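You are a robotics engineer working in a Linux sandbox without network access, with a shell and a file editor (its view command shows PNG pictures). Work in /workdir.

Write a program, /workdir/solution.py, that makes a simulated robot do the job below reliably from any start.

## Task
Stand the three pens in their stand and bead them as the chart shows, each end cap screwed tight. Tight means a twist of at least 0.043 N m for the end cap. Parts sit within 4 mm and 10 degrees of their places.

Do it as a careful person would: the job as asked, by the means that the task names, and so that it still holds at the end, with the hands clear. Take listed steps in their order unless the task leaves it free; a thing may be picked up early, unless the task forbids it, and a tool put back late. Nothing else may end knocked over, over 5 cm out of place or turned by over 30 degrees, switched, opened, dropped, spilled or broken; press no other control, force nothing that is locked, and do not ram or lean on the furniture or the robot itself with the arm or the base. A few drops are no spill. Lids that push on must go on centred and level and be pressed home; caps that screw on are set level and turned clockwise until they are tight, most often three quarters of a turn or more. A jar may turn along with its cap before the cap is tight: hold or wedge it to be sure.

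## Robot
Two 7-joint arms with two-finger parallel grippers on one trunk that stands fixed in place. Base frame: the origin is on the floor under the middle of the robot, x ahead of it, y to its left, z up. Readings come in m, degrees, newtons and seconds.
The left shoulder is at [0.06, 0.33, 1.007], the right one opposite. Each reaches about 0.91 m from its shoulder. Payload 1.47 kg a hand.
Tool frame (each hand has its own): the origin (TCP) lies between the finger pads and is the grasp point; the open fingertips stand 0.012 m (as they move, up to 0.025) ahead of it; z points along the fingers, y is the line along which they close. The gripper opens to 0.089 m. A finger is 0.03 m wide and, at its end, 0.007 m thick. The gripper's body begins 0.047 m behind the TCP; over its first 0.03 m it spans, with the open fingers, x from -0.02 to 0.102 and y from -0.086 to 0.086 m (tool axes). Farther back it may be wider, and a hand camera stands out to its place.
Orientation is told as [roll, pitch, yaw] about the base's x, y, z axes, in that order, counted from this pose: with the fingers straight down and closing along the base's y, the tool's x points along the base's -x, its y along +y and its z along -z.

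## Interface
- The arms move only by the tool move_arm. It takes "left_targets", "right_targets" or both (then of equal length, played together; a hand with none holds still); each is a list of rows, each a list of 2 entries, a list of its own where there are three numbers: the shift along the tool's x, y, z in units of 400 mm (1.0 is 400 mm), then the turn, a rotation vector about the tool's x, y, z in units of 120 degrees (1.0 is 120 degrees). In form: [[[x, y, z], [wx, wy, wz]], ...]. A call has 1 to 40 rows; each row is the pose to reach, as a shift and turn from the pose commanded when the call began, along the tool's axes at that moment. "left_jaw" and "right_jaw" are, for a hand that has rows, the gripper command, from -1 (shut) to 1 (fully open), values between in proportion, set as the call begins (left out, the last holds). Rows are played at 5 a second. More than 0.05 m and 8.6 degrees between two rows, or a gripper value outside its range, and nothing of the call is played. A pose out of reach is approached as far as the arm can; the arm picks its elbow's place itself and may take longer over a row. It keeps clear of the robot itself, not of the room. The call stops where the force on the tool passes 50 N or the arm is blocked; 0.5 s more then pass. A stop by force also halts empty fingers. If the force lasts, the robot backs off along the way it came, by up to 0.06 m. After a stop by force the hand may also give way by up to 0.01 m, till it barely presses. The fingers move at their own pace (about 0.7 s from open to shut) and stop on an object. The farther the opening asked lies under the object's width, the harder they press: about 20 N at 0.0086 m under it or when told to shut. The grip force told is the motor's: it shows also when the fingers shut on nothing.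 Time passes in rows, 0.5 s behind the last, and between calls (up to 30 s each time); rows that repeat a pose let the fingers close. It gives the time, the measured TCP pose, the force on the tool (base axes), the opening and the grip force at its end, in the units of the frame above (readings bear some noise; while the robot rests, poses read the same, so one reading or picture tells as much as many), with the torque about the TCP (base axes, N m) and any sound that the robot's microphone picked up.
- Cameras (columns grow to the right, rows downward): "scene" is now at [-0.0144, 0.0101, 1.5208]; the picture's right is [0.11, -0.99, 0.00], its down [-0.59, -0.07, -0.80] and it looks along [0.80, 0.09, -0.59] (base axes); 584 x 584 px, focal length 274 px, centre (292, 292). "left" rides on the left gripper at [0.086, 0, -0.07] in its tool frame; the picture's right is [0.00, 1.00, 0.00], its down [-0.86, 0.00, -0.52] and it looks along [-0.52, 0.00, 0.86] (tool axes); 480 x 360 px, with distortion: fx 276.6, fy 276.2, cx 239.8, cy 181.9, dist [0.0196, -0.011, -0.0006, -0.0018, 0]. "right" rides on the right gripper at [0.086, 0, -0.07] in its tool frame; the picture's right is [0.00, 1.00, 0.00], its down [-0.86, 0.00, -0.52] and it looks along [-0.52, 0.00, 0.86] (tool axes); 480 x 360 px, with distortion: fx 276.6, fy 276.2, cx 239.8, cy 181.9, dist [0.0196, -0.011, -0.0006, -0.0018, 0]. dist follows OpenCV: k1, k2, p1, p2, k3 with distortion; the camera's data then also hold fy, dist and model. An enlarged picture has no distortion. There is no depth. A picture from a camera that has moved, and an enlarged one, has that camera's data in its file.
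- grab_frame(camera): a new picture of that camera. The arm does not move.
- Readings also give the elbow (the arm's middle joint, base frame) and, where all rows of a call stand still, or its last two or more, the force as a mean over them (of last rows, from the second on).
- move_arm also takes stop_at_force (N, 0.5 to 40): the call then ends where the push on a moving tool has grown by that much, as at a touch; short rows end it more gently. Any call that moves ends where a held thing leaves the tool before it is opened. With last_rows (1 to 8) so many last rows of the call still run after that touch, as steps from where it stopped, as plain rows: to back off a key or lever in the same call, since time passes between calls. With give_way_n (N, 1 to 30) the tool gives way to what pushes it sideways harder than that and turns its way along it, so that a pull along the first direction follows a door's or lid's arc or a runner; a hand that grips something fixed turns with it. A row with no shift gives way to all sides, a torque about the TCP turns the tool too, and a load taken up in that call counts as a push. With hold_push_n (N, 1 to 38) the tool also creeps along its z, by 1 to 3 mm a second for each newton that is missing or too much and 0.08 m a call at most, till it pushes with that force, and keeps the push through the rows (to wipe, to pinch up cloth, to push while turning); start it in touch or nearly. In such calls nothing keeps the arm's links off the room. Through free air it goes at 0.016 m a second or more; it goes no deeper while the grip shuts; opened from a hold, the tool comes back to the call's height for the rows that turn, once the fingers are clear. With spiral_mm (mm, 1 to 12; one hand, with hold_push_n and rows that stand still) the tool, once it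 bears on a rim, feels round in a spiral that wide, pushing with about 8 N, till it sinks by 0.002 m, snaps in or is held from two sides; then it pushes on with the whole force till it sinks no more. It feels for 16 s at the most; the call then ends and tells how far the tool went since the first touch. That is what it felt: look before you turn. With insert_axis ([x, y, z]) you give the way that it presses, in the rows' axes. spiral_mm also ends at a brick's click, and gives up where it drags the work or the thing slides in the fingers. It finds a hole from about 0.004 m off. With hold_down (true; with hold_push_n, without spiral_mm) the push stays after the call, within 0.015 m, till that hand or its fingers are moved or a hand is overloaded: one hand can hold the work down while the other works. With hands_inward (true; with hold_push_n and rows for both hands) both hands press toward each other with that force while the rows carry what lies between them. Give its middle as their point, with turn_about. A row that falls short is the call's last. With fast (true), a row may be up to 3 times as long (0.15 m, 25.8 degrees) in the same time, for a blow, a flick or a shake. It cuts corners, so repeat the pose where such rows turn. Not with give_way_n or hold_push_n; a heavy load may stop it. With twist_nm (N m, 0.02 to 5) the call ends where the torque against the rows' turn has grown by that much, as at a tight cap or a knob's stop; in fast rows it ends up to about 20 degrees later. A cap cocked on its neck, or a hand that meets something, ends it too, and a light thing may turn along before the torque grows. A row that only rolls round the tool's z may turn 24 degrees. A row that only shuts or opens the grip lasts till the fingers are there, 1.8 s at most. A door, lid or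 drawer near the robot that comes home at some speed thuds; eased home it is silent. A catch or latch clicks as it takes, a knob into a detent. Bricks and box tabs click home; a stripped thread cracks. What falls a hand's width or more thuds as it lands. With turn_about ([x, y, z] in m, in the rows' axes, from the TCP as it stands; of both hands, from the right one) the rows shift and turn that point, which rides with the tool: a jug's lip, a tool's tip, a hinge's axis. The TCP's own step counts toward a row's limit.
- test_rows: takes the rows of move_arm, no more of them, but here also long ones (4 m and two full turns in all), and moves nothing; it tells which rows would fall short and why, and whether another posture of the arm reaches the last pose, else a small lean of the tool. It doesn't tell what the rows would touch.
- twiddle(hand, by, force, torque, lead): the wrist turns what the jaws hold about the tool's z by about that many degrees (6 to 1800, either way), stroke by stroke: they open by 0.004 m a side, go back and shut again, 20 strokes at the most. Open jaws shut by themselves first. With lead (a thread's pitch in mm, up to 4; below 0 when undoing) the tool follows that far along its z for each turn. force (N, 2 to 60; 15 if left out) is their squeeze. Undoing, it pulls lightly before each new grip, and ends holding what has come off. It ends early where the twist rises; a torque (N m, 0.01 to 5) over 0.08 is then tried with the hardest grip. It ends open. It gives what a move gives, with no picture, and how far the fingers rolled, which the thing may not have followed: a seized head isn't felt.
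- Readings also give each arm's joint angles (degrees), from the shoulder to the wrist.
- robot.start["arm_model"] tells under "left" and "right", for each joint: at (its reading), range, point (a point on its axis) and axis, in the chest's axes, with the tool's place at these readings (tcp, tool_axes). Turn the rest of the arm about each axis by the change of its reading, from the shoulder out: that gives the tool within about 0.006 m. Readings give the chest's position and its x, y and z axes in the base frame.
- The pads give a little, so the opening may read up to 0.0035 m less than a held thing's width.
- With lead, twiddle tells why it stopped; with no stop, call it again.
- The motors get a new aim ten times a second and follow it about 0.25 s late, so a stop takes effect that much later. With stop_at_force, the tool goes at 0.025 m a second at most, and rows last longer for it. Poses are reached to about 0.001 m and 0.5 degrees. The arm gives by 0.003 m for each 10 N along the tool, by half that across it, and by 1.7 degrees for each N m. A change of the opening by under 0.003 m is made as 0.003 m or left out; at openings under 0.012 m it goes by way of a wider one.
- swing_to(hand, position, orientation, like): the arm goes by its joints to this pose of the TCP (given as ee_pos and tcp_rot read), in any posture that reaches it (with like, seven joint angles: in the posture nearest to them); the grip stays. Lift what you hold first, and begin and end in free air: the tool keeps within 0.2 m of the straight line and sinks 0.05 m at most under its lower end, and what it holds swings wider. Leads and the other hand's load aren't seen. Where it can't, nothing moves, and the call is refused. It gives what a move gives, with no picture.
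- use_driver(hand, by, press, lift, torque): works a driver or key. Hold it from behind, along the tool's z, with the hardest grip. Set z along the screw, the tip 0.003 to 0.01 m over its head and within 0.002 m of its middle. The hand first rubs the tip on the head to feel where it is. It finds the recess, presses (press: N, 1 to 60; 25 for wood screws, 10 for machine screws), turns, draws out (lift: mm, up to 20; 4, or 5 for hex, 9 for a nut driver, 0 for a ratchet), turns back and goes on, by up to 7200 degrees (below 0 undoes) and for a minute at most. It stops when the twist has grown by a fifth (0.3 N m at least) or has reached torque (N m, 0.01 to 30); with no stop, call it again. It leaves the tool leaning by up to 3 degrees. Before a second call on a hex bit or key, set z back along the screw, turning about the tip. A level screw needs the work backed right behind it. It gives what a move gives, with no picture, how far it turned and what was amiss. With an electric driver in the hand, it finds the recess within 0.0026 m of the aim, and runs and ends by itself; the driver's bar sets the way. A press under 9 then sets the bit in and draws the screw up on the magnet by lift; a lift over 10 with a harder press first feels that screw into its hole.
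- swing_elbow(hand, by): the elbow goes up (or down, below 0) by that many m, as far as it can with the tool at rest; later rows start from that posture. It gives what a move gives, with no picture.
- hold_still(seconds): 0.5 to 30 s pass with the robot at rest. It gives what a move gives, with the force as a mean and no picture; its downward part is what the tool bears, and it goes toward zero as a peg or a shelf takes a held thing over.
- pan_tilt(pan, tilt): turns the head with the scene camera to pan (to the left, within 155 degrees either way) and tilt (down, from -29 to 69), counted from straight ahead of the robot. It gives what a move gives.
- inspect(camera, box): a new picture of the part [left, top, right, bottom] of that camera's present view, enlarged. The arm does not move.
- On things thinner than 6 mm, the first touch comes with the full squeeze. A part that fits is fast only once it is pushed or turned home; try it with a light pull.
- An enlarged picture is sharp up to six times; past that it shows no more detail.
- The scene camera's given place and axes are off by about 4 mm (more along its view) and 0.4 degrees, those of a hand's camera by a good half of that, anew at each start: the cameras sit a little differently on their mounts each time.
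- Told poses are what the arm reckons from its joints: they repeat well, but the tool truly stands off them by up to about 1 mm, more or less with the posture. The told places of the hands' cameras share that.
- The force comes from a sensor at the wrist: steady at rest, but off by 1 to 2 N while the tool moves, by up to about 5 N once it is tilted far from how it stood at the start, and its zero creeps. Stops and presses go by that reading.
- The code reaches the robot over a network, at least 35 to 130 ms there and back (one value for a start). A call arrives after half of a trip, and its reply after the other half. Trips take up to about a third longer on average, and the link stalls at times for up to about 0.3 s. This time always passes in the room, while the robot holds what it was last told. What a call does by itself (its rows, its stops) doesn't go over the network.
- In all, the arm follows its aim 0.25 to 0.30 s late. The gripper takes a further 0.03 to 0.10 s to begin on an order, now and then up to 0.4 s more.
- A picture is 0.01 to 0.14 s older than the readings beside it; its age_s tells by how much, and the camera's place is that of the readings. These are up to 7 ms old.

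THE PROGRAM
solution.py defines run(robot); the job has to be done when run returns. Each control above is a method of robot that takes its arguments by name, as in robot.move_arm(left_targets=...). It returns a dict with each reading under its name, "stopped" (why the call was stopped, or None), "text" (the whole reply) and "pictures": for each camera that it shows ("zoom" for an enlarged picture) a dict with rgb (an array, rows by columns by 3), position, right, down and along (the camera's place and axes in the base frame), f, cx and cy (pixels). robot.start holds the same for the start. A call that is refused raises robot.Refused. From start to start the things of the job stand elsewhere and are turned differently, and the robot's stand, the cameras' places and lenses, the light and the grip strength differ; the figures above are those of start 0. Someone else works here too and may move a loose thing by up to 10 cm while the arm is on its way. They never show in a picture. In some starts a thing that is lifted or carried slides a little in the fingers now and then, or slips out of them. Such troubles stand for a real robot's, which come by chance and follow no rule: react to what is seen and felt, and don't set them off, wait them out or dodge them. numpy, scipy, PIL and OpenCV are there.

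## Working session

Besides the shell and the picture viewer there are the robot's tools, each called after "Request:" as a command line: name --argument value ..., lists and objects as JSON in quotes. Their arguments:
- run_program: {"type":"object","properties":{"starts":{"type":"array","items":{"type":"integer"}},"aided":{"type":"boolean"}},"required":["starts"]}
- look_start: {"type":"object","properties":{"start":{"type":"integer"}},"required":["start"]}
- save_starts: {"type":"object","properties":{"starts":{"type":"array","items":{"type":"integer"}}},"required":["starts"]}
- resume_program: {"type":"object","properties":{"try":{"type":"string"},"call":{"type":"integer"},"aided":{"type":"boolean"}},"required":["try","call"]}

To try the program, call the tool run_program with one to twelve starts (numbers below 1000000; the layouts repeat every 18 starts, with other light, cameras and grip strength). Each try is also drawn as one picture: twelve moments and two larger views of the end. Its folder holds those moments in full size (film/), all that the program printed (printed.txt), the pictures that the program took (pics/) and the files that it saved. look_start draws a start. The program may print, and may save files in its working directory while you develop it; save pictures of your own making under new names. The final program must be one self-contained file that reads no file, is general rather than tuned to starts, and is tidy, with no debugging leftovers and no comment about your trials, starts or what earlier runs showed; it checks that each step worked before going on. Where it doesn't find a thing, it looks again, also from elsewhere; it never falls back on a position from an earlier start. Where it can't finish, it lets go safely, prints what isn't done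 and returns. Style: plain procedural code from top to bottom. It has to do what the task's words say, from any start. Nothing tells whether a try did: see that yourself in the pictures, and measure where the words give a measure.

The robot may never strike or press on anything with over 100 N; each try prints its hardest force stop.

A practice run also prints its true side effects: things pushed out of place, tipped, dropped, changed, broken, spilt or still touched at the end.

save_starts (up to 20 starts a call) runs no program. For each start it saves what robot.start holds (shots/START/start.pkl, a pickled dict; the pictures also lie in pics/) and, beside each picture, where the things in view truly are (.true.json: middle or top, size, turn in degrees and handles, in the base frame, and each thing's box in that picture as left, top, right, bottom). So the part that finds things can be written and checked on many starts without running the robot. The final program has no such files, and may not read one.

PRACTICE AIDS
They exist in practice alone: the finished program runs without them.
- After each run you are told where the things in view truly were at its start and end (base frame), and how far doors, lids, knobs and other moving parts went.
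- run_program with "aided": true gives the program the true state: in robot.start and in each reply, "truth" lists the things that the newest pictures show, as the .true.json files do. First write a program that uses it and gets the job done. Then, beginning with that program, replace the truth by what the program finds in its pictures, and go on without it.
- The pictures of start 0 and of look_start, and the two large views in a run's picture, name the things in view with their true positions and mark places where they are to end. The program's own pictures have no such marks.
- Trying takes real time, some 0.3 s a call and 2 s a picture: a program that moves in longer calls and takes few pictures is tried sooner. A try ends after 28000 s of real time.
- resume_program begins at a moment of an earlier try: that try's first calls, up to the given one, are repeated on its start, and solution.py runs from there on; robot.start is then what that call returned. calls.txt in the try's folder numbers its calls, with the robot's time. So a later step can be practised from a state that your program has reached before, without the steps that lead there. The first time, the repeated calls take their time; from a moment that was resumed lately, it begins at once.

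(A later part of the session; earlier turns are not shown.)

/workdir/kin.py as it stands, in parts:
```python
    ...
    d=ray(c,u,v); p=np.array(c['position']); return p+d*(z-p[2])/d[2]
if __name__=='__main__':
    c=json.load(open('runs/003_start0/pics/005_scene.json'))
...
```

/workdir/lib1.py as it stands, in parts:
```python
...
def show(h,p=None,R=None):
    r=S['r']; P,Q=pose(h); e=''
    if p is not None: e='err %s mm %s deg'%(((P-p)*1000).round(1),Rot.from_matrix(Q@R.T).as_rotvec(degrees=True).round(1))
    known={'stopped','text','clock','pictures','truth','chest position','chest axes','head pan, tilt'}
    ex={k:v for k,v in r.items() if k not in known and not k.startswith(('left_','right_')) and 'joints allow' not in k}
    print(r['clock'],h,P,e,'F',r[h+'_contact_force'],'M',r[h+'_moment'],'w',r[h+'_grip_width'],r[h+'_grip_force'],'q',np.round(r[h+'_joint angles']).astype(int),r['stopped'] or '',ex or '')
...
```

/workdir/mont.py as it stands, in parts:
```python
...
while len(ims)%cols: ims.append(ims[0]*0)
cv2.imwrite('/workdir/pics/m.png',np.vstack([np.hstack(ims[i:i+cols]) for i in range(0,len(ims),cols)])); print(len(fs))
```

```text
truly, at the end (base frame, m): pen stand middle [0.798, -0.018, 0.771], turned -90.0 degrees; pink pen middle [0.753, 0.262, 0.771], turned 0.0 degrees; pink round bead middle [0.737, -0.37, 0.758], turned -82.0 degrees; white cube bead middle [0.621, -0.333, 0.757], turned -90.0 degrees; gold spacer bead middle [0.756, -0.197, 0.754], turned -119.0 degrees; teal pen middle [0.797, 0.262, 0.771], turned 0.0 degrees; gold spacer bead middle [0.703, -0.132, 0.754], turned -50.0 degrees; yellow cube bead middle [0.673, -0.333, 0.757], turned -90.0 degrees; white round bead middle [0.641, -0.144, 0.758], turned -96.0 degrees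; gold spacer bead middle [0.759, -0.149, 0.754], turned -46.0 degrees; purple pen middle [0.709, 0.262, 0.771], turned 0.0 degrees; purple round bead middle [0.673, -0.283, 0.758], turned -90.0 degrees; blue barrel bead middle [0.621, -0.283, 0.762], turned -90.0 degrees; gold spacer bead middle [0.665, -0.182, 0.754], turned 53.0 degrees; end cap middle [0.659, 0.017, 0.757], turned -163.0 degrees; end cap middle [0.653, -0.073, 0.757], turned 0.0 degrees
ik [-21. -19.  -0. 149.  11.   4. -12.] 0.0
3.5 left [0.5198 0.5197 1.0301] err [-0.2 -0.3  0.1] mm [ 0.  -0.2 -0.2] deg F [-1.1, 0.0, 0.2] M [-0.02, -0.09, -0.04] w 0.0888 0.0 q [-21 -20   0 149  14   4 -14]  
ik [ -4. -21.  -0. 150.   8.   4.  -8.] 0.0
7.0 right [ 0.5501 -0.3701  1.0297] err [ 0.1 -0.1 -0.3] mm [ 0.3  0.1 -0. ] deg F [-0.1, -0.3, 1.0] M [0.04, 0.1, 0.03] w 0.0888 0.1 q [ -2 -21  -2 150   6   4  -7]  
ik [25. 39. -0. 98. -0. -4.  0.] 0.0
10.6 left [0.7361 0.0093 0.8887] err [-0.4 -1.7 -0.3] mm [-0.  -0.1 -0.1] deg F [-1.0, -0.8, 0.4] M [0.1, -0.05, 0.13] w 0.0888 0.1 q [25 39  0 98  0 -4  0]  
ik [-21. -19.  -0. 149.  11.   4. -12.] 0.0
23.5 left [0.5193 0.5203 1.0304] err [-0.7  0.3  0.4] mm [-0.3 -0.   0. ] deg F [-1.1, 0.3, 0.2] M [-0.03, -0.09, -0.06] w 0.0888 0.0 q [-20 -20  -1 149  11   4 -12]  
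ik [ 23.  37.  -0. 102.   0.  -6.  -0.] 0.0
25.4 right [ 0.7355 -0.0433  0.8892] err [0.1 1.2 0.2] mm [-0.   0.   0.2] deg F [-0.2, -0.8, 0.7] M [0.05, 0.06, 0.06] w 0.0888 0.0 q [ 22  37   0 102  -2  -6   2]  
ik [ -4. -21.  -0. 150.   8.   4.  -8.] 0.0
42.3 right [ 0.5503 -0.3703  1.0304] err [ 0.3 -0.3  0.4] mm [ 0.1 -0.2  0.2] deg F [-0.3, -0.6, 0.6] M [0.07, 0.04, 0.05] w 0.05 0.2 q [ -2 -21  -2 150   6   4  -7]

start 29: the program ran to its end; ended at 45 s after 42 calls; force stops 0; side effects: none; picture: runs/012_start29/film.png
truly, at the start (base frame, m): pen stand middle [0.808, -0.021, 0.771], turned -91.0 degrees; pink pen middle [0.769, 0.26, 0.771], turned -1.0 degrees; pink round bead middle [0.759, -0.376, 0.758], turned -100.0 degrees; gold spacer bead middle [0.648, 0.234, 0.754], turned -179.0 degrees; white cube bead middle [0.625, -0.333, 0.757], turned -91.0 degrees; gold spacer bead middle [0.624, -0.137, 0.754], turned 134.0 degrees; pink round bead middle [0.545, 0.308, 0.748], turned 178.0 degrees; teal pen middle [0.813, 0.259, 0.771], turned -1.0 degrees; gold spacer bead middle [0.67, -0.228, 0.754], turned -81.0 degrees; teal round bead middle [0.555, 0.361, 0.748], turned -68.0 degrees; yellow cube bead middle [0.677, -0.334, 0.757], turned -91.0 degrees; white round bead middle [0.628, -0.183, 0.758], turned -91.0 degrees; gold spacer bead middle [0.617, -0.234, 0.754], turned -55.0 degrees; purple pen middle [0.725, 0.261, 0.771], turned -1.0 degrees; purple round bead middle [0.678, -0.284, 0.758], turned -91.0 degrees; blue barrel bead middle [0.626, -0.283, 0.762], turned -91.0 degrees
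truly, at the end (base frame, m): pen stand middle [0.808, -0.021, 0.771], turned -91.0 degrees; pink pen middle [0.769, 0.26, 0.771], turned -1.0 degrees; pink round bead middle [0.759, -0.376, 0.758], turned -100.0 degrees; white cube bead middle [0.625, -0.333, 0.757], turned -91.0 degrees; gold spacer bead middle [0.624, -0.137, 0.754], turned 134.0 degrees; teal pen middle [0.813, 0.259, 0.771], turned -1.0 degrees; gold spacer bead middle [0.67, -0.228, 0.754], turned -81.0 degrees; yellow cube bead middle [0.677, -0.334, 0.757], turned -91.0 degrees; white round bead middle [0.628, -0.183, 0.758], turned -91.0 degrees; gold spacer bead middle [0.617, -0.234, 0.754], turned -55.0 degrees; purple pen middle [0.725, 0.261, 0.771], turned -1.0 degrees; purple round bead middle [0.678, -0.284, 0.758], turned -91.0 degrees; blue barrel bead middle [0.626, -0.283, 0.762], turned -91.0 degrees; gold spacer bead middle [0.801, -0.159, 0.754], turned 27.0 degrees; end cap middle [0.684, 0.004, 0.757], turned -177.0 degrees; end cap middle [0.693, -0.115, 0.757], turned 52.0 degrees
ik [-21. -19.  -0. 149.  11.   4. -12.] 0.0
3.4 left [0.5196 0.52   1.0304] err [-0.4  0.   0.4] mm [0.1 0.  0.2] deg F [-0.1, 0.2, -0.5] M [0.0, -0.06, -0.04] w 0.0889 0.0 q [-23 -20   2 148  14   4 -14]  
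ik [ -4. -21.  -0. 150.   8.   4.  -8.] 0.0
6.8 right [ 0.5497 -0.3702  1.03  ] err [-0.3 -0.2  0. ] mm [-0.1 -0.1 -0.1] deg F [-0.4, -0.1, 0.5] M [0.04, -0.03, 0.05] w 0.0889 0.0 q [ -4 -21   0 150   6   4  -7]  
ik [25. 41. -0. 95. -0. -3.  0.] 0.0
11.6 left [0.747  0.0096 0.8891] err [0.5 1.7 0.1] mm [-0.   0.2  0.2] deg F [0.0, 0.0, -1.1] M [-0.06, -0.11, -0.03] w 0.0889 0.0 q [25 41  0 95 -1 -2  1]  
ik [-21. -19.  -0. 149.  11.   4. -12.] 0.0
25.4 left [0.5195 0.5201 1.0301] err [-0.5  0.1  0.1] mm [ 0.1 -0.2 -0.1] deg F [0.0, 0.3, -0.5] M [-0.01, -0.04, -0.04] w 0.0889 0.0 q [-20 -20  -1 149  11   4 -12]  
ik [ 22.  38.  -0. 100.   0.  -5.  -0.] 0.0
28.2 right [ 0.7453 -0.0481  0.8886] err [ 0.1 -1.2 -0.4] mm [-0.1  0.2 -0. ] deg F [-0.5, -0.1, 0.4] M [0.01, -0.04, 0.02] w 0.0889 0.0 q [ 22  38   0 100   1  -4  -1]  
ik [ -4. -21.  -0. 150.   8.   4.  -8.] 0.0
45.3 right [ 0.5499 -0.3698  1.0299] err [-0.1  0.2 -0.1] mm [-0.1 -0.1  0.1] deg F [-0.1, -0.1, 0.6] M [0.03, 0.01, 0.04] w 0.0499 0.0 q [ -4 -21   0 150   7   4  -8]

start 30: the program ran to its end; ended at 42 s after 42 calls; force stops 0; side effects: none; picture: runs/012_start30/film.png
truly, at the start (base frame, m): pen stand middle [0.79, 0.002, 0.771], turned 43.0 degrees; pink pen middle [0.753, 0.312, 0.771], turned 0.0 degrees; pink round bead middle [0.717, -0.23, 0.758], turned -178.0 degrees; gold spacer bead middle [0.565, 0.429, 0.744], turned 13.0 degrees; white cube bead middle [0.621, -0.283, 0.757], turned -90.0 degrees; gold spacer bead middle [0.626, -0.169, 0.754], turned 11.0 degrees; pink round bead middle [0.641, 0.442, 0.748], turned -80.0 degrees; teal pen middle [0.797, 0.312, 0.771], turned 0.0 degrees; gold spacer bead middle [0.634, -0.117, 0.754], turned -106.0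 degrees; teal round bead middle [0.661, 0.197, 0.758], turned -54.0 degrees; yellow cube bead middle [0.673, -0.283, 0.757], turned -90.0 degrees; white round bead middle [0.659, -0.077, 0.758], turned -170.0 degrees; gold spacer bead middle [0.716, -0.156, 0.754], turned -23.0 degrees; purple pen middle [0.709, 0.312, 0.771], turned 0.0 degrees; purple round bead middle [0.673, -0.233, 0.758], turned -90.0 degrees; blue barrel bead middle [0.621, -0.233, 0.762], turned -90.0 degrees
truly, at the end (base frame, m): pen stand middle [0.79, 0.002, 0.771], turned 43.0 degrees; pink pen middle [0.753, 0.312, 0.771], turned 0.0 degrees; pink round bead middle [0.717, -0.23, 0.758], turned -178.0 degrees; white cube bead middle [0.621, -0.283, 0.757], turned -90.0 degrees; gold spacer bead middle [0.626, -0.169, 0.754], turned 11.0 degrees; teal pen middle [0.797, 0.312, 0.771], turned 0.0 degrees; gold spacer bead middle [0.634, -0.117, 0.754], turned -106.0 degrees; yellow cube bead middle [0.673, -0.283, 0.757], turned -90.0 degrees; white round bead middle [0.659, -0.077, 0.758], turned -170.0 degrees; gold spacer bead middle [0.716, -0.156, 0.754], turned -23.0 degrees; purple pen middle [0.709, 0.312, 0.771], turned 0.0 degrees; purple round bead middle [0.673, -0.233, 0.758], turned -90.0 degrees; blue barrel bead middle [0.621, -0.233, 0.762], turned -90.0 degrees; gold spacer bead middle [0.611, -0.08, 0.754], turned 4.0 degrees; end cap middle [0.653, 0.032, 0.757], turned 0.0 degrees; end cap middle [0.634, 0.003, 0.757], turned -28.0 degrees
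ik [-21. -19.  -0. 149.  11.   4. -12.] 0.0
3.5 left [0.5204 0.5197 1.0301] err [ 0.4 -0.3  0.1] mm [ 0.1 -0.1  0.1] deg F [0.2, -0.5, 0.8] M [0.02, 0.1, 0.05] w 0.0887 0.0 q [-20 -19  -1 149   9   4 -10]  
ik [ -4. -21.  -0. 150.   8.   4.  -8.] 0.0
6.9 right [ 0.5499 -0.3701  1.03  ] err [-0.1 -0.1  0. ] mm [0.2 0.1 0. ] deg F [-0.4, 0.0, 0.0] M [0.0, -0.04, -0.01] w 0.0887 0.1 q [ -3 -21  -1 150   7   4  -8]  
ik [ 24.  37.  -0. 102.  -0.  -6.   0.] 0.0
10.5 left [0.7284 0.0308 0.8896] err [0.4 0.9 0.6] mm [0.2 0.  0.3] deg F [0.1, -0.8, 0.6] M [0.13, 0.07, 0.09] w 0.0887 0.0 q [ 25  37  -1 102   2  -6  -1]  
ik [-21. -19.  -0. 149.  11.   4. -12.] 0.0
23.5 left [0.5195 0.522  1.0302] err [-0.5  2.   0.2] mm [ 0.1 -0.2  0. ] deg F [0.4, 0.0, 0.4] M [0.0, 0.09, 0.02] w 0.0887 0.1 q [-20 -19  -1 149  11   4 -12]  
ik [ 24.  37.  -0. 102.   0.  -6.  -0.] 0.0
25.5 right [ 0.7292 -0.0271  0.889 ] err [ 1.1 -1.  -0. ] mm [-0.1  0.1 -0.4] deg F [-0.3, -0.4, 1.1] M [-0.03, 0.07, 0.01] w 0.0887 0.1 q [ 24  37  -1 102  -4  -6   4]  
ik [ -4. -21.  -0. 150.   8.   4.  -8.] 0.0
41.6 right [ 0.5498 -0.3696  1.03  ] err [-0.2  0.4  0. ] mm [ 0.1 -0.2 -0.2] deg F [0.2, -0.8, 0.5] M [0.09, 0.05, 0.09] w 0.05 0.2 q [ -4 -21   0 150   7   4  -7]

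start 31: the program ran to its end; ended at 46 s after 42 calls; force stops 0; side effects: none; picture: runs/012_start31/film.png
truly, at the start (base frame, m): pen stand middle [0.798, 0.032, 0.771], turned -90.0 degrees; pink pen middle [0.753, 0.312, 0.771], turned 0.0 degrees; pink round bead middle [0.725, -0.283, 0.758], turned -90.0 degrees; gold spacer bead middle [0.638, 0.451, 0.744], turned -62.0 degrees; white cube bead middle [0.621, -0.283, 0.757], turned -90.0 degrees; gold spacer bead middle [0.71, -0.076, 0.754], turned -67.0 degrees; pink round bead middle [0.54, 0.232, 0.748], turned 12.0 degrees; teal pen middle [0.797, 0.312, 0.771], turned 0.0 degrees; gold spacer bead middle [0.621, -0.099, 0.754], turned 31.0 degrees; teal round bead middle [0.639, 0.151, 0.758], turned -153.0 degrees; yellow cube bead middle [0.673, -0.283, 0.757], turned -90.0 degrees; white round bead middle [0.795, -0.157, 0.758], turned -151.0 degrees; gold spacer bead middle [0.703, -0.136, 0.754], turned -121.0 degrees; purple pen middle [0.709, 0.312, 0.771], turned 0.0 degrees; purple round bead middle [0.673, -0.233, 0.758], turned -90.0 degrees; blue barrel bead middle [0.621, -0.233, 0.762], turned -90.0 degrees
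truly, at the end (base frame, m): pen stand middle [0.798, 0.032, 0.771], turned -90.0 degrees; pink pen middle [0.753, 0.312, 0.771], turned 0.0 degrees; pink round bead middle [0.725, -0.283, 0.758], turned -90.0 degrees; white cube bead middle [0.621, -0.283, 0.757], turned -90.0 degrees; gold spacer bead middle [0.71, -0.076, 0.754], turned -67.0 degrees; teal pen middle [0.797, 0.312, 0.771], turned 0.0 degrees; gold spacer bead middle [0.621, -0.099, 0.754], turned 31.0 degrees; yellow cube bead middle [0.673, -0.283, 0.757], turned -90.0 degrees; white round bead middle [0.795, -0.157, 0.758], turned -151.0 degrees; gold spacer bead middle [0.703, -0.136, 0.754], turned -121.0 degrees; purple pen middle [0.709, 0.312, 0.771], turned 0.0 degrees; purple round bead middle [0.673, -0.233, 0.758], turned -90.0 degrees; blue barrel bead middle [0.621, -0.233, 0.762], turned -90.0 degrees; gold spacer bead middle [0.616, -0.161, 0.754], turned 111.0 degrees; end cap middle [0.653, 0.032, 0.757], turned 0.0 degrees; pen rest middle [0.753, 0.342, 0.761], turned -90.0 degrees
ik [-21. -19.  -0. 149.  11.   4. -12.] 0.0
3.6 left [0.5197 0.5204 1.0295] err [-0.3  0.4 -0.5] mm [-0.1 -0.   0.1] deg F [0.0, -0.2, -0.1] M [0.03, 0.0, 0.02] w 0.0887 0.0 q [-21 -19   0 149  10   4 -11]  
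ik [ -4. -21.  -0. 150.   8.   4.  -8.] 0.0
7.0 right [ 0.5499 -0.3697  1.0296] err [-0.1  0.3 -0.4] mm [ 0.2 -0.2 -0.1] deg F [-0.1, 0.1, -0.2] M [-0.01, -0.04, 0.0] w 0.0887 0.0 q [ -3 -21   0 150   8   4  -8]  
ik [ 22.  36.  -0. 104.  -0.  -6.   0.] 0.0
11.1 left [0.7353 0.059  0.8886] err [ 0.3  1.6 -0.4] mm [-0.2  0.2  0.2] deg F [-0.2, 0.0, 0.2] M [0.01, 0.01, 0.01] w 0.0887 0.0 q [ 22  36   0 104   2  -6  -2]  
ik [-21. -19.  -0. 149.  11.   4. -12.] 0.0
26.1 left [0.5208 0.5186 1.0304] err [ 0.8 -1.4  0.4] mm [-0.1  0.2  0.1] deg F [-0.1, -0.4, 0.1] M [0.03, 0.01, 0.04] w 0.0887 0.0 q [-21 -19   0 148  10   4 -10]  
ik [26. 40. -0. 96. -0. -3. -0.] 0.0
28.1 right [0.7376 0.0017 0.8891] err [ 0.6 -0.4  0.1] mm [0.  0.2 0.1] deg F [-0.1, 0.1, -0.3] M [0.01, -0.07, -0.01] w 0.0887 0.1 q [26 40  0 96  1 -3 -1]  
ik [ -4. -21.  -0. 150.   8.   4.  -8.] 0.0
45.5 right [ 0.5509 -0.3697  1.0299] err [ 0.9  0.3 -0.1] mm [-0.1  0.   0.2] deg F [0.1, -0.1, -0.4] M [0.02, -0.05, 0.02] w 0.05 0.1 q [ -3 -21  -1 150   7   4  -8]

start 32: the program ran to its end; ended at 47 s after 42 calls; force stops 0; side effects: none; picture: runs/012_start32/film.png
truly, at the start (base frame, m): pen stand middle [0.798, -0.018, 0.771], turned -90.0 degrees; pink pen middle [0.753, 0.262, 0.771], turned 0.0 degrees; pink round bead middle [0.727, -0.369, 0.758], turned 158.0 degrees; gold spacer bead middle [0.535, 0.32, 0.744], turned 167.0 degrees; white cube bead middle [0.621, -0.333, 0.757], turned -90.0 degrees; gold spacer bead middle [0.821, -0.15, 0.754], turned -123.0 degrees; pink round bead middle [0.599, 0.198, 0.758], turned 9.0 degrees; teal pen middle [0.797, 0.262, 0.771], turned 0.0 degrees; gold spacer bead middle [0.632, -0.211, 0.754], turned -81.0 degrees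; teal round bead middle [0.625, 0.293, 0.758], turned 142.0 degrees; yellow cube bead middle [0.673, -0.333, 0.757], turned -90.0 degrees; white round bead middle [0.643, -0.163, 0.758], turned -10.0 degrees; gold spacer bead middle [0.702, -0.142, 0.754], turned -24.0 degrees; purple pen middle [0.709, 0.262, 0.771], turned 0.0 degrees; purple round bead middle [0.673, -0.283, 0.758], turned -90.0 degrees; blue barrel bead middle [0.621, -0.283, 0.762], turned -90.0 degrees
truly, at the end (base frame, m): pen stand middle [0.798, -0.018, 0.771], turned -90.0 degrees; pink pen middle [0.753, 0.262, 0.771], turned 0.0 degrees; pink round bead middle [0.727, -0.369, 0.758], turned 158.0 degrees; white cube bead middle [0.621, -0.333, 0.757], turned -90.0 degrees; gold spacer bead middle [0.821, -0.15, 0.754], turned -123.0 degrees; teal pen middle [0.797, 0.262, 0.771], turned 0.0 degrees; gold spacer bead middle [0.632, -0.211, 0.754], turned -81.0 degrees; yellow cube bead middle [0.673, -0.333, 0.757], turned -90.0 degrees; white round bead middle [0.643, -0.163, 0.758], turned -10.0 degrees; gold spacer bead middle [0.702, -0.142, 0.754], turned -24.0 degrees; purple pen middle [0.709, 0.262, 0.771], turned 0.0 degrees; purple round bead middle [0.673, -0.283, 0.758], turned -90.0 degrees; blue barrel bead middle [0.621, -0.283, 0.762], turned -90.0 degrees; gold spacer bead middle [0.756, -0.19, 0.754], turned 116.0 degrees; end cap middle [0.672, -0.011, 0.757], turned 101.0 degrees; end cap middle [0.655, -0.09, 0.757], turned -41.0 degrees
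ik [-21. -19.  -0. 149.  11.   4. -12.] 0.0
3.6 left [0.5198 0.5197 1.0295] err [-0.2 -0.3 -0.5] mm [-0.   0.2  0.2] deg F [0.1, -0.7, 0.4] M [0.06, 0.05, 0.06] w 0.0888 0.0 q [-22 -20   1 148  12   4 -12]  
ik [ -4. -21.  -0. 150.   8.   4.  -8.] 0.0
7.0 right [ 0.5499 -0.37    1.0301] err [-0.1  0.   0.1] mm [0.2 0.1 0.2] deg F [0.3, 0.1, -0.1] M [-0.04, -0.02, -0.02] w 0.0888 0.0 q [ -2 -21  -1 150   7   4  -8]  
ik [25. 39. -0. 98. -0. -4.  0.] 0.0
11.5 left [0.7373 0.0132 0.8889] err [ 0.8  2.2 -0.1] mm [ 0.1 -0.   0. ] deg F [-0.2, -0.8, -0.1] M [0.09, -0.03, 0.08] w 0.0888 0.0 q [25 39  0 98  1 -4 -1]  
ik [-21. -19.  -0. 149.  11.   4. -12.] 0.0
25.2 left [0.5199 0.5204 1.0302] err [-0.1  0.4  0.2] mm [-0.1 -0.   0.1] deg F [0.0, -0.5, 0.5] M [0.04, 0.05, 0.04] w 0.0888 0.0 q [-20 -20  -1 149  10   4 -11]  
ik [ 23.  37.  -0. 102.   0.  -6.  -0.] 0.0
27.9 right [ 0.7354 -0.0454  0.8889] err [-0.  -0.9 -0.1] mm [-0.1  0.1 -0.2] deg F [0.2, 0.2, -0.1] M [-0.02, -0.01, -0.02] w 0.0888 0.0 q [ 23  37   0 102   0  -6   0]  
ik [ -4. -21.  -0. 150.   8.   4.  -8.] 0.0
46.6 right [ 0.5498 -0.3698  1.0304] err [-0.2  0.2  0.4] mm [ 0.1 -0.  -0.1] deg F [0.2, -0.3, 0.1] M [0.0, 0.0, 0.02] w 0.0499 0.0 q [ -4 -21   0 150   7   4  -8]

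start 33: the program ran to its end; ended at 53 s after 48 calls; force stops 0; side effects: none; picture: runs/012_start33/film.png
truly, at the start (base frame, m): pen stand middle [0.798, -0.018, 0.771], turned -90.0 degrees; pink pen middle [0.753, 0.262, 0.771], turned 0.0 degrees; pink round bead middle [0.74, -0.384, 0.758], turned -49.0 degrees; gold spacer bead middle [0.66, 0.172, 0.754], turned -85.0 degrees; white cube bead middle [0.621, -0.333, 0.757], turned -90.0 degrees; gold spacer bead middle [0.619, -0.228, 0.754], turned 15.0 degrees; pink round bead middle [0.543, 0.168, 0.749], turned -62.0 degrees; teal pen middle [0.797, 0.262, 0.771], turned 0.0 degrees; gold spacer bead middle [0.664, -0.153, 0.754], turned 95.0 degrees; teal round bead middle [0.59, 0.107, 0.758], turned -66.0 degrees; yellow cube bead middle [0.673, -0.333, 0.757], turned -90.0 degrees; white round bead middle [0.695, -0.193, 0.758], turned -1.0 degrees; gold spacer bead middle [0.763, -0.194, 0.754], turned -108.0 degrees; purple pen middle [0.709, 0.262, 0.771], turned 0.0 degrees; purple round bead middle [0.673, -0.283, 0.758], turned -90.0 degrees; blue barrel bead middle [0.621, -0.283, 0.762], turned -90.0 degrees
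truly, at the end (base frame, m): pen stand middle [0.798, -0.018, 0.771], turned -90.0 degrees; pink pen middle [0.753, 0.262, 0.771], turned 0.0 degrees; pink round bead middle [0.74, -0.384, 0.758], turned -49.0 degrees; white cube bead middle [0.621, -0.333, 0.757], turned -90.0 degrees; gold spacer bead middle [0.619, -0.228, 0.754], turned 15.0 degrees; teal pen middle [0.797, 0.262, 0.771], turned 0.0 degrees; gold spacer bead middle [0.664, -0.153, 0.754], turned 95.0 degrees; yellow cube bead middle [0.673, -0.333, 0.757], turned -90.0 degrees; white round bead middle [0.695, -0.193, 0.758], turned -1.0 degrees; gold spacer bead middle [0.763, -0.194, 0.754], turned -108.0 degrees; purple pen middle [0.709, 0.262, 0.771], turned 0.0 degrees; purple round bead middle [0.673, -0.283, 0.758], turned -90.0 degrees; blue barrel bead middle [0.621, -0.283, 0.762], turned -90.0 degrees; gold spacer bead middle [0.633, -0.144, 0.754], turned 57.0 degrees; end cap middle [0.653, -0.018, 0.757], turned 0.0 degrees; end cap middle [0.64, -0.046, 0.757], turned 106.0 degrees
ik [-21. -19.  -0. 149.  11.   4. -12.] 0.0
3.6 left [0.5199 0.5203 1.03  ] err [-0.1  0.3  0. ] mm [-0.1 -0.2  0.3] deg F [-0.3, 0.4, 0.3] M [-0.05, 0.0, -0.06] w 0.089 0.0 q [-22 -20   0 149  12   4 -12]  
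ik [ -4. -21.  -0. 150.   8.   4.  -8.] 0.0
6.9 right [ 0.5498 -0.3699  1.0298] err [-0.2  0.1 -0.2] mm [ 0.1 -0.1 -0.1] deg F [-0.9, 1.0, 0.0] M [-0.11, -0.08, -0.11] w 0.089 0.1 q [ -3 -21  -1 150   6   4  -7]  
ik [25. 39. -0. 98. -0. -4.  0.] 0.0
10.7 left [0.7371 0.0109 0.8884] err [ 0.6 -0.1 -0.6] mm [ 0.2 -0.2  0. ] deg F [0.2, 0.4, 0.4] M [-0.02, 0.04, -0.03] w 0.089 0.0 q [26 39 -1 98  0 -4  0]  
ik [-21. -19.  -0. 149.  11.   4. -12.] 0.0
30.8 left [0.5195 0.5198 1.0297] err [-0.5 -0.2 -0.3] mm [-0.   0.1  0. ] deg F [-0.1, 0.4, 0.3] M [-0.06, 0.02, -0.03] w 0.089 0.0 q [-20 -20  -1 149  10   4 -11]  
ik [ 23.  37.  -0. 102.   0.  -6.  -0.] 0.0
33.5 right [ 0.7355 -0.0459  0.8887] err [ 0.1 -1.4 -0.3] mm [-0.2  0.2 -0.1] deg F [-1.1, 0.5, 0.7] M [-0.09, -0.04, -0.11] w 0.089 0.1 q [ 22  37   0 102  -4  -5   3]  
ik [ -4. -21.  -0. 150.   8.   4.  -8.] 0.0
52.7 right [ 0.5502 -0.3699  1.0301] err [0.2 0.1 0.1] mm [ 0.2 -0.1  0.1] deg F [-0.2, 0.9, 0.6] M [-0.1, 0.06, -0.11] w 0.0499 0.2 q [ -3 -21  -1 150   8   4  -9]
```

```bash
cd /workdir && python3 - <<'E'
import pickle,glob,numpy as np
for f in sorted(glob.glob('runs/01[12]_*/data.pkl')):
    d=pickle.load(open(f,'rb')); th=d['things']
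    print(f.split('/')[1],len(th),[ (t['name'],t['tilt'],t['centre']) for t in th if t['tilt']>3 and 'bead' in t['name']], [(t['centre'],t['yaw']) for t in th if 'chart' in t['name']])
    for i,e in enumerate(d['D']):
        for t in e['truth'] or []:
            m=min([np.linalg.norm(np.array(t['centre'])-u['centre']) for u in th if u['name']==t['name']] or [0])
            if m>0.002 : print('   moved',i,e['tag'],t['name'],t['centre']); 
        if i>7 and '19' in f: break
E
head -14 runs/012_start19/calls.txt | cut -c1-150
```

```text
011_start10 16 [('pink round bead', 67, [0.624, 0.441, 0.748])] []
   moved 5 stand gold spacer bead [0.675, -0.109, 0.754]
   moved 6 stand2 gold spacer bead [0.675, -0.109, 0.754]
   moved 7 fingers gold spacer bead [0.675, -0.109, 0.754]
   moved 12 hover teal round bead gold spacer bead [0.675, -0.109, 0.754]
   moved 13 hover gold spacer bead gold spacer bead [0.675, -0.109, 0.754]
   moved 14 pens gold spacer bead [0.675, -0.109, 0.754]
   moved 15 stand gold spacer bead [0.675, -0.109, 0.754]
   moved 16 stand2 gold spacer bead [0.675, -0.109, 0.754]
   moved 17 fingers gold spacer bead [0.675, -0.109, 0.754]
   moved 18 hover white cube bead gold spacer bead [0.675, -0.109, 0.754]
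   moved 19 hover gold spacer bead gold spacer bead [0.675, -0.109, 0.754]
   moved 20 hover gold spacer bead gold spacer bead [0.675, -0.109, 0.754]
   moved 21 hover purple round bead gold spacer bead [0.675, -0.109, 0.754]
   moved 22 hover yellow cube bead gold spacer bead [0.675, -0.109, 0.754]
   moved 23 hover gold spacer bead gold spacer bead [0.675, -0.109, 0.754]
011_start4 17 [('gold spacer bead', 90, [0.566, 0.401, 0.747])] []
   moved 5 stand gold spacer bead [0.762, -0.163, 0.754]
   moved 6 stand2 gold spacer bead [0.762, -0.163, 0.754]
   moved 7 fingers gold spacer bead [0.762, -0.163, 0.754]
   moved 13 hover pink round bead gold spacer bead [0.762, -0.163, 0.754]
   moved 14 hover white round bead gold spacer bead [0.762, -0.163, 0.754]
   moved 15 pens gold spacer bead [0.762, -0.163, 0.754]
   moved 16 stand gold spacer bead [0.762, -0.163, 0.754]
   moved 17 stand2 gold spacer bead [0.762, -0.163, 0.754]
   moved 18 fingers gold spacer bead [0.762, -0.163, 0.754]
   moved 19 hover gold spacer bead gold spacer bead [0.762, -0.163, 0.754]
   moved 20 hover gold spacer bead gold spacer bead [0.762, -0.163, 0.754]
   moved 21 hover yellow cube bead gold spacer bead [0.762, -0.163, 0.754]
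   moved 22 hover white round bead gold spacer bead [0.762, -0.163, 0.754]
   moved 23 hover pink round bead gold spacer bead [0.762, -0.163, 0.754]
   moved 24 hover purple round bead gold spacer bead [0.762, -0.163, 0.754]
011_start9 16 [('pink round bead', 90, [0.576, 0.363, 0.748])] []
   moved 5 stand gold spacer bead [0.809, -0.23, 0.754]
   moved 6 stand2 gold spacer bead [0.809, -0.23, 0.754]
   moved 7 fingers gold spacer bead [0.809, -0.23, 0.754]
   moved 8 hover pink round bead gold spacer bead [0.809, -0.23, 0.754]
   moved 9 side pink round bead gold spacer bead [0.809, -0.23, 0.754]
   moved 10 side pink round bead gold spacer bead [0.809, -0.23, 0.754]
   moved 11 side pink round bead gold spacer bead [0.809, -0.23, 0.754]
   moved 12 hover teal round bead gold spacer bead [0.809, -0.23, 0.754]
   moved 13 hover gold spacer bead gold spacer bead [0.809, -0.23, 0.754]
   moved 14 pens gold spacer bead [0.809, -0.23, 0.754]
   moved 15 stand gold spacer bead [0.809, -0.23, 0.754]
   moved 16 stand2 gold spacer bead [0.809, -0.23, 0.754]
   moved 17 fingers gold spacer bead [0.809, -0.23, 0.754]
   moved 18 hover yellow cube bead gold spacer bead [0.809, -0.23, 0.754]
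   moved 19 hover white round bead gold spacer bead [0.809, -0.23, 0.754]
   moved 20 hover blue barrel bead gold spacer bead [0.809, -0.23, 0.754]
   moved 21 hover purple round bead gold spacer bead [0.809, -0.23, 0.754]
   moved 22 hover gold spacer bead gold spacer bead [0.809, -0.23, 0.754]
   moved 23 hover gold spacer bead gold spacer bead [0.809, -0.23, 0.754]
012_start19 16 [] []
012_start20 16 [] []
   moved 5 stand gold spacer bead [0.735, -0.195, 0.754]
   moved 6 stand2 gold spacer bead [0.735, -0.195, 0.754]
   moved 7 fingers gold spacer bead [0.735, -0.195, 0.754]
   moved 8 hover gold spacer bead gold spacer bead [0.735, -0.195, 0.754]
   moved 9 hover teal round bead gold spacer bead [0.735, -0.195, 0.754]
   moved 10 hover pink round bead gold spacer bead [0.735, -0.195, 0.754]
   moved 11 pens gold spacer bead [0.735, -0.195, 0.754]
   moved 12 stand gold spacer bead [0.735, -0.195, 0.754]
   moved 13 stand2 gold spacer bead [0.735, -0.195, 0.754]
   moved 14 fingers gold spacer bead [0.735, -0.195, 0.754]
   moved 15 hover gold spacer bead gold spacer bead [0.735, -0.195, 0.754]
   moved 16 hover pink round bead gold spacer bead [0.735, -0.195, 0.754]
   moved 17 hover yellow cube bead gold spacer bead [0.735, -0.195, 0.754]
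   moved 18 hover purple round bead gold spacer bead [0.735, -0.195, 0.754]
   moved 19 hover white round bead gold spacer bead [0.735, -0.195, 0.754]
   moved 20 hover gold spacer bead gold spacer bead [0.735, -0.195, 0.754]
012_start21 16 [] []
   moved 5 stand gold spacer bead [0.698, -0.146, 0.754]
   moved 6 stand2 gold spacer bead [0.698, -0.146, 0.754]
   moved 7 fingers gold spacer bead [0.698, -0.146, 0.754]
   moved 8 hover pink round bead gold spacer bead [0.698, -0.146, 0.754]
   moved 9 hover gold spacer bead gold spacer bead [0.698, -0.146, 0.754]
   moved 10 hover teal round bead gold spacer bead [0.698, -0.146, 0.754]
   moved 11 pens gold spacer bead [0.698, -0.146, 0.754]
   moved 12 stand gold spacer bead [0.698, -0.146, 0.754]
   moved 13 stand2 gold spacer bead [0.698, -0.146, 0.754]
   moved 14 fingers gold spacer bead [0.698, -0.146, 0.754]
   moved 15 hover white round bead gold spacer bead [0.698, -0.146, 0.754]
   moved 16 hover white cube bead gold spacer bead [0.698, -0.146, 0.754]
   moved 17 hover purple round bead gold spacer bead [0.698, -0.146, 0.754]
   moved 18 hover gold spacer bead gold spacer bead [0.698, -0.146, 0.754]
   moved 19 hover blue barrel bead gold spacer bead [0.698, -0.146, 0.754]
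   moved 20 hover gold spacer bead gold spacer bead [0.698, -0.146, 0.754]
012_start23 16 [] []
   moved 5 stand gold spacer bead [0.688, -0.095, 0.754]
   moved 6 stand2 gold spacer bead [0.688, -0.095, 0.754]
   moved 7 fingers gold spacer bead [0.688, -0.095, 0.754]
   moved 8 hover gold spacer bead gold spacer bead [0.688, -0.095, 0.754]
   moved 9 hover teal round bead gold spacer bead [0.688, -0.095, 0.754]
   moved 10 hover pink round bead gold spacer bead [0.688, -0.095, 0.754]
   moved 11 pens gold spacer bead [0.688, -0.095, 0.754]
   moved 12 stand gold spacer bead [0.688, -0.095, 0.754]
   moved 13 stand2 gold spacer bead [0.688, -0.095, 0.754]
   moved 14 fingers gold spacer bead [0.688, -0.095, 0.754]
   moved 15 hover pink round bead gold spacer bead [0.688, -0.095, 0.754]
   moved 16 hover yellow cube bead gold spacer bead [0.688, -0.095, 0.754]
   moved 17 hover blue barrel bead gold spacer bead [0.688, -0.095, 0.754]
   moved 18 hover gold spacer bead gold spacer bead [0.688, -0.095, 0.754]
   moved 19 hover white round bead gold spacer bead [0.688, -0.095, 0.754]
   moved 20 hover gold spacer bead gold spacer bead [0.688, -0.095, 0.754]
012_start24 16 [] []
   moved 12 stand gold spacer bead [0.769, -0.262, 0.754]
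   moved 13 stand2 gold spacer bead [0.769, -0.262, 0.754]
   moved 14 fingers gold spacer bead [0.769, -0.262, 0.754]
   moved 15 hover white cube bead gold spacer bead [0.769, -0.262, 0.754]
   moved 16 hover blue barrel bead gold spacer bead [0.769, -0.262, 0.754]
   moved 17 hover gold spacer bead gold spacer bead [0.769, -0.262, 0.754]
   moved 18 hover yellow cube bead gold spacer bead [0.769, -0.262, 0.754]
   moved 19 hover gold spacer bead gold spacer bead [0.769, -0.262, 0.754]
   moved 20 hover pink round bead gold spacer bead [0.769, -0.262, 0.754]
012_start25 16 [] []
   moved 5 stand gold spacer bead [0.759, -0.214, 0.754]
   moved 6 stand2 gold spacer bead [0.759, -0.214, 0.754]
   moved 7 fingers gold spacer bead [0.759, -0.214, 0.754]
   moved 8 hover gold spacer bead gold spacer bead [0.759, -0.214, 0.754]
   moved 9 hover pink round bead gold spacer bead [0.759, -0.214, 0.754]
   moved 10 hover teal round bead gold spacer bead [0.759, -0.214, 0.754]
   moved 11 pens gold spacer bead [0.759, -0.214, 0.754]
   moved 12 stand gold spacer bead [0.759, -0.214, 0.754]
   moved 13 stand2 gold spacer bead [0.759, -0.214, 0.754]
   moved 14 fingers gold spacer bead [0.759, -0.214, 0.754]
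   moved 15 hover purple round bead gold spacer bead [0.759, -0.214, 0.754]
   moved 16 hover gold spacer bead gold spacer bead [0.759, -0.214, 0.754]
   moved 17 hover white round bead gold spacer bead [0.759, -0.214, 0.754]
   moved 18 hover pink round bead gold spacer bead [0.759, -0.214, 0.754]
   moved 19 hover blue barrel bead gold spacer bead [0.759, -0.214, 0.754]
   moved 20 hover yellow cube bead gold spacer bead [0.759, -0.214, 0.754]
012_start26 16 [] []
   moved 5 stand gold spacer bead [0.665, -0.182, 0.754]
   moved 6 stand2 gold spacer bead [0.665, -0.182, 0.754]
   moved 7 fingers gold spacer bead [0.665, -0.182, 0.754]
   moved 8 hover teal round bead gold spacer bead [0.665, -0.182, 0.754]
   moved 9 hover gold spacer bead gold spacer bead [0.665, -0.182, 0.754]
   moved 11 pens gold spacer bead [0.665, -0.182, 0.754]
   moved 12 stand gold spacer bead [0.665, -0.182, 0.754]
   moved 13 stand2 gold spacer bead [0.665, -0.182, 0.754]
   moved 14 fingers gold spacer bead [0.665, -0.182, 0.754]
   moved 15 hover white round bead gold spacer bead [0.665, -0.182, 0.754]
   moved 16 hover white cube bead gold spacer bead [0.665, -0.182, 0.754]
   moved 17 hover gold spacer bead gold spacer bead [0.665, -0.182, 0.754]
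   moved 18 hover pink round bead gold spacer bead [0.665, -0.182, 0.754]
   moved 19 hover purple round bead gold spacer bead [0.665, -0.182, 0.754]
   moved 20 hover gold spacer bead gold spacer bead [0.665, -0.182, 0.754]
012_start29 16 [('teal round bead', 180, [0.555, 0.361, 0.748])] []
   moved 5 stand white round bead [0.541, 0.136, 0.748]
   moved 5 stand gold spacer bead [0.801, -0.159, 0.754]
   moved 6 stand2 white round bead [0.541, 0.136, 0.748]
   moved 6 stand2 gold spacer bead [0.801, -0.159, 0.754]
   moved 7 fingers white round bead [0.541, 0.136, 0.748]
   moved 7 fingers gold spacer bead [0.801, -0.159, 0.754]
   moved 8 hover gold spacer bead white round bead [0.541, 0.136, 0.748]
   moved 8 hover gold spacer bead gold spacer bead [0.801, -0.159, 0.754]
   moved 9 hover pink round bead white round bead [0.541, 0.136, 0.748]
   moved 9 hover pink round bead gold spacer bead [0.801, -0.159, 0.754]
   moved 10 hover teal round bead white round bead [0.541, 0.136, 0.748]
   moved 10 hover teal round bead gold spacer bead [0.801, -0.159, 0.754]
   moved 11 pens white round bead [0.541, 0.136, 0.748]
   moved 11 pens gold spacer bead [0.801, -0.159, 0.754]
   moved 12 stand gold spacer bead [0.801, -0.159, 0.754]
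   moved 13 stand2 gold spacer bead [0.801, -0.159, 0.754]
   moved 14 fingers gold spacer bead [0.801, -0.159, 0.754]
   moved 15 hover yellow cube bead gold spacer bead [0.801, -0.159, 0.754]
   moved 16 hover gold spacer bead gold spacer bead [0.801, -0.159, 0.754]
   moved 17 hover white cube bead gold spacer bead [0.801, -0.159, 0.754]
   moved 18 hover purple round bead gold spacer bead [0.801, -0.159, 0.754]
   moved 19 hover gold spacer bead gold spacer bead [0.801, -0.159, 0.754]
   moved 20 hover blue barrel bead gold spacer bead [0.801, -0.159, 0.754]
012_start30 16 [] []
   moved 5 stand gold spacer bead [0.611, -0.08, 0.754]
   moved 6 stand2 gold spacer bead [0.611, -0.08, 0.754]
   moved 7 fingers gold spacer bead [0.611, -0.08, 0.754]
   moved 8 hover teal round bead gold spacer bead [0.611, -0.08, 0.754]
   moved 9 hover gold spacer bead gold spacer bead [0.611, -0.08, 0.754]
   moved 10 hover pink round bead gold spacer bead [0.611, -0.08, 0.754]
   moved 11 pens gold spacer bead [0.611, -0.08, 0.754]
012_start31 16 [] []
   moved 5 stand gold spacer bead [0.616, -0.161, 0.754]
   moved 6 stand2 gold spacer bead [0.616, -0.161, 0.754]
   moved 7 fingers gold spacer bead [0.616, -0.161, 0.754]
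   moved 8 hover gold spacer bead gold spacer bead [0.616, -0.161, 0.754]
   moved 9 hover pink round bead gold spacer bead [0.616, -0.161, 0.754]
   moved 10 hover teal round bead gold spacer bead [0.616, -0.161, 0.754]
   moved 11 pens gold spacer bead [0.616, -0.161, 0.754]
012_start32 16 [] []
   moved 5 stand gold spacer bead [0.756, -0.19, 0.754]
   moved 6 stand2 gold spacer bead [0.756, -0.19, 0.754]
   moved 7 fingers gold spacer bead [0.756, -0.19, 0.754]
   moved 8 hover teal round bead gold spacer bead [0.756, -0.19, 0.754]
   moved 9 hover gold spacer bead white round bead [0.55, 0.357, 0.748]
   moved 9 hover gold spacer bead gold spacer bead [0.756, -0.19, 0.754]
   moved 10 hover pink round bead gold spacer bead [0.756, -0.19, 0.754]
   moved 11 pens gold spacer bead [0.756, -0.19, 0.754]
   moved 12 stand gold spacer bead [0.756, -0.19, 0.754]
   moved 13 stand2 gold spacer bead [0.756, -0.19, 0.754]
   moved 14 fingers gold spacer bead [0.756, -0.19, 0.754]
   moved 15 hover pink round bead gold spacer bead [0.756, -0.19, 0.754]
   moved 16 hover purple round bead gold spacer bead [0.756, -0.19, 0.754]
   moved 17 hover gold spacer bead gold spacer bead [0.756, -0.19, 0.754]
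   moved 18 hover blue barrel bead gold spacer bead [0.756, -0.19, 0.754]
   moved 19 hover gold spacer bead gold spacer bead [0.756, -0.19, 0.754]
   moved 20 hover yellow cube bead gold spacer bead [0.756, -0.19, 0.754]
012_start33 16 [('pink round bead', 137, [0.543, 0.168, 0.749])] []
   moved 15 stand gold spacer bead [0.633, -0.144, 0.754]
   moved 16 stand2 gold spacer bead [0.633, -0.144, 0.754]
   moved 17 fingers gold spacer bead [0.633, -0.144, 0.754]
   moved 18 hover white cube bead gold spacer bead [0.633, -0.144, 0.754]
   moved 19 hover gold spacer bead gold spacer bead [0.633, -0.144, 0.754]
   moved 20 hover gold spacer bead gold spacer bead [0.633, -0.144, 0.754]
   moved 21 hover pink round bead gold spacer bead [0.633, -0.144, 0.754]
   moved 22 hover white round bead gold spacer bead [0.633, -0.144, 0.754]
   moved 23 hover blue barrel bead gold spacer bead [0.633, -0.144, 0.754]
1 3.5 s swing_to
2 7.0 s swing_to
3 8.1 s pan_tilt
4 8.1 s grab_frame
5 8.2 s inspect
6 8.3 s inspect
7 8.3 s inspect
8 8.4 s inspect
9 10.4 s swing_to
10 11.4 s hold_still
11 11.5 s grab_frame
12 11.5 s inspect
13 11.6 s inspect
14 13.8 s move_arm
```

```bash
cd /workdir && cat > ortho.py <<'E'
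import pickle,glob,numpy as np,cv2
def ortho(pics,z=0.75,x0=0.47,x1=1.02,y0=-0.62,y1=0.62,res=0.001):
    xs=np.arange(x1,x0,-res); ys=np.arange(y1,y0,-res); X,Y=np.meshgrid(xs,ys,indexing='ij')
    out=np.zeros(X.shape+(3,),np.uint8); best=np.full(X.shape,1e9)
    for c in pics:
        d=np.stack([X,Y,np.full_like(X,z)],-1)-c['position']; w=d@np.array(c['along'])
        u=c['cx']+c['f']*(d@np.array(c['right']))/w; v=c['cy']+c['f']*(d@np.array(c['down']))/w
        H,W=c['rgb'].shape[:2]; s=np.where((u>1)&(v>1)&(u<W-2)&(v<H-2),np.abs(u-W/2),1e9)
        im=cv2.remap(c['rgb'],u.astype('f4'),v.astype('f4'),cv2.INTER_LINEAR); m=s<best; out[m]=im[m]; best[m]=s[m]
    return out
if __name__=='__main__':
    import sys
    ims=[]
    for s in sys.argv[1:]:
        f=glob.glob(f'runs/01[12]_start{s}/data.pkl')[0]; d=pickle.load(open(f,'rb'))
        o=ortho([e['pic'] for e in d['D'] if e['tag']=='tile'],res=0.00125)[...,::-1].copy(); cv2.putText(o,s,(5,20),0,0.7,(0,255,255),2); ims.append(o)
    if len(ims)%2: ims.append(ims[0]*0)
    cv2.imwrite('pics/m.png',np.vstack([np.hstack(ims[i:i+2]) for i in range(0,len(ims),2)]))
E
python3 ortho.py 19 9 30 29 21 31
```

```text
(no output)
```

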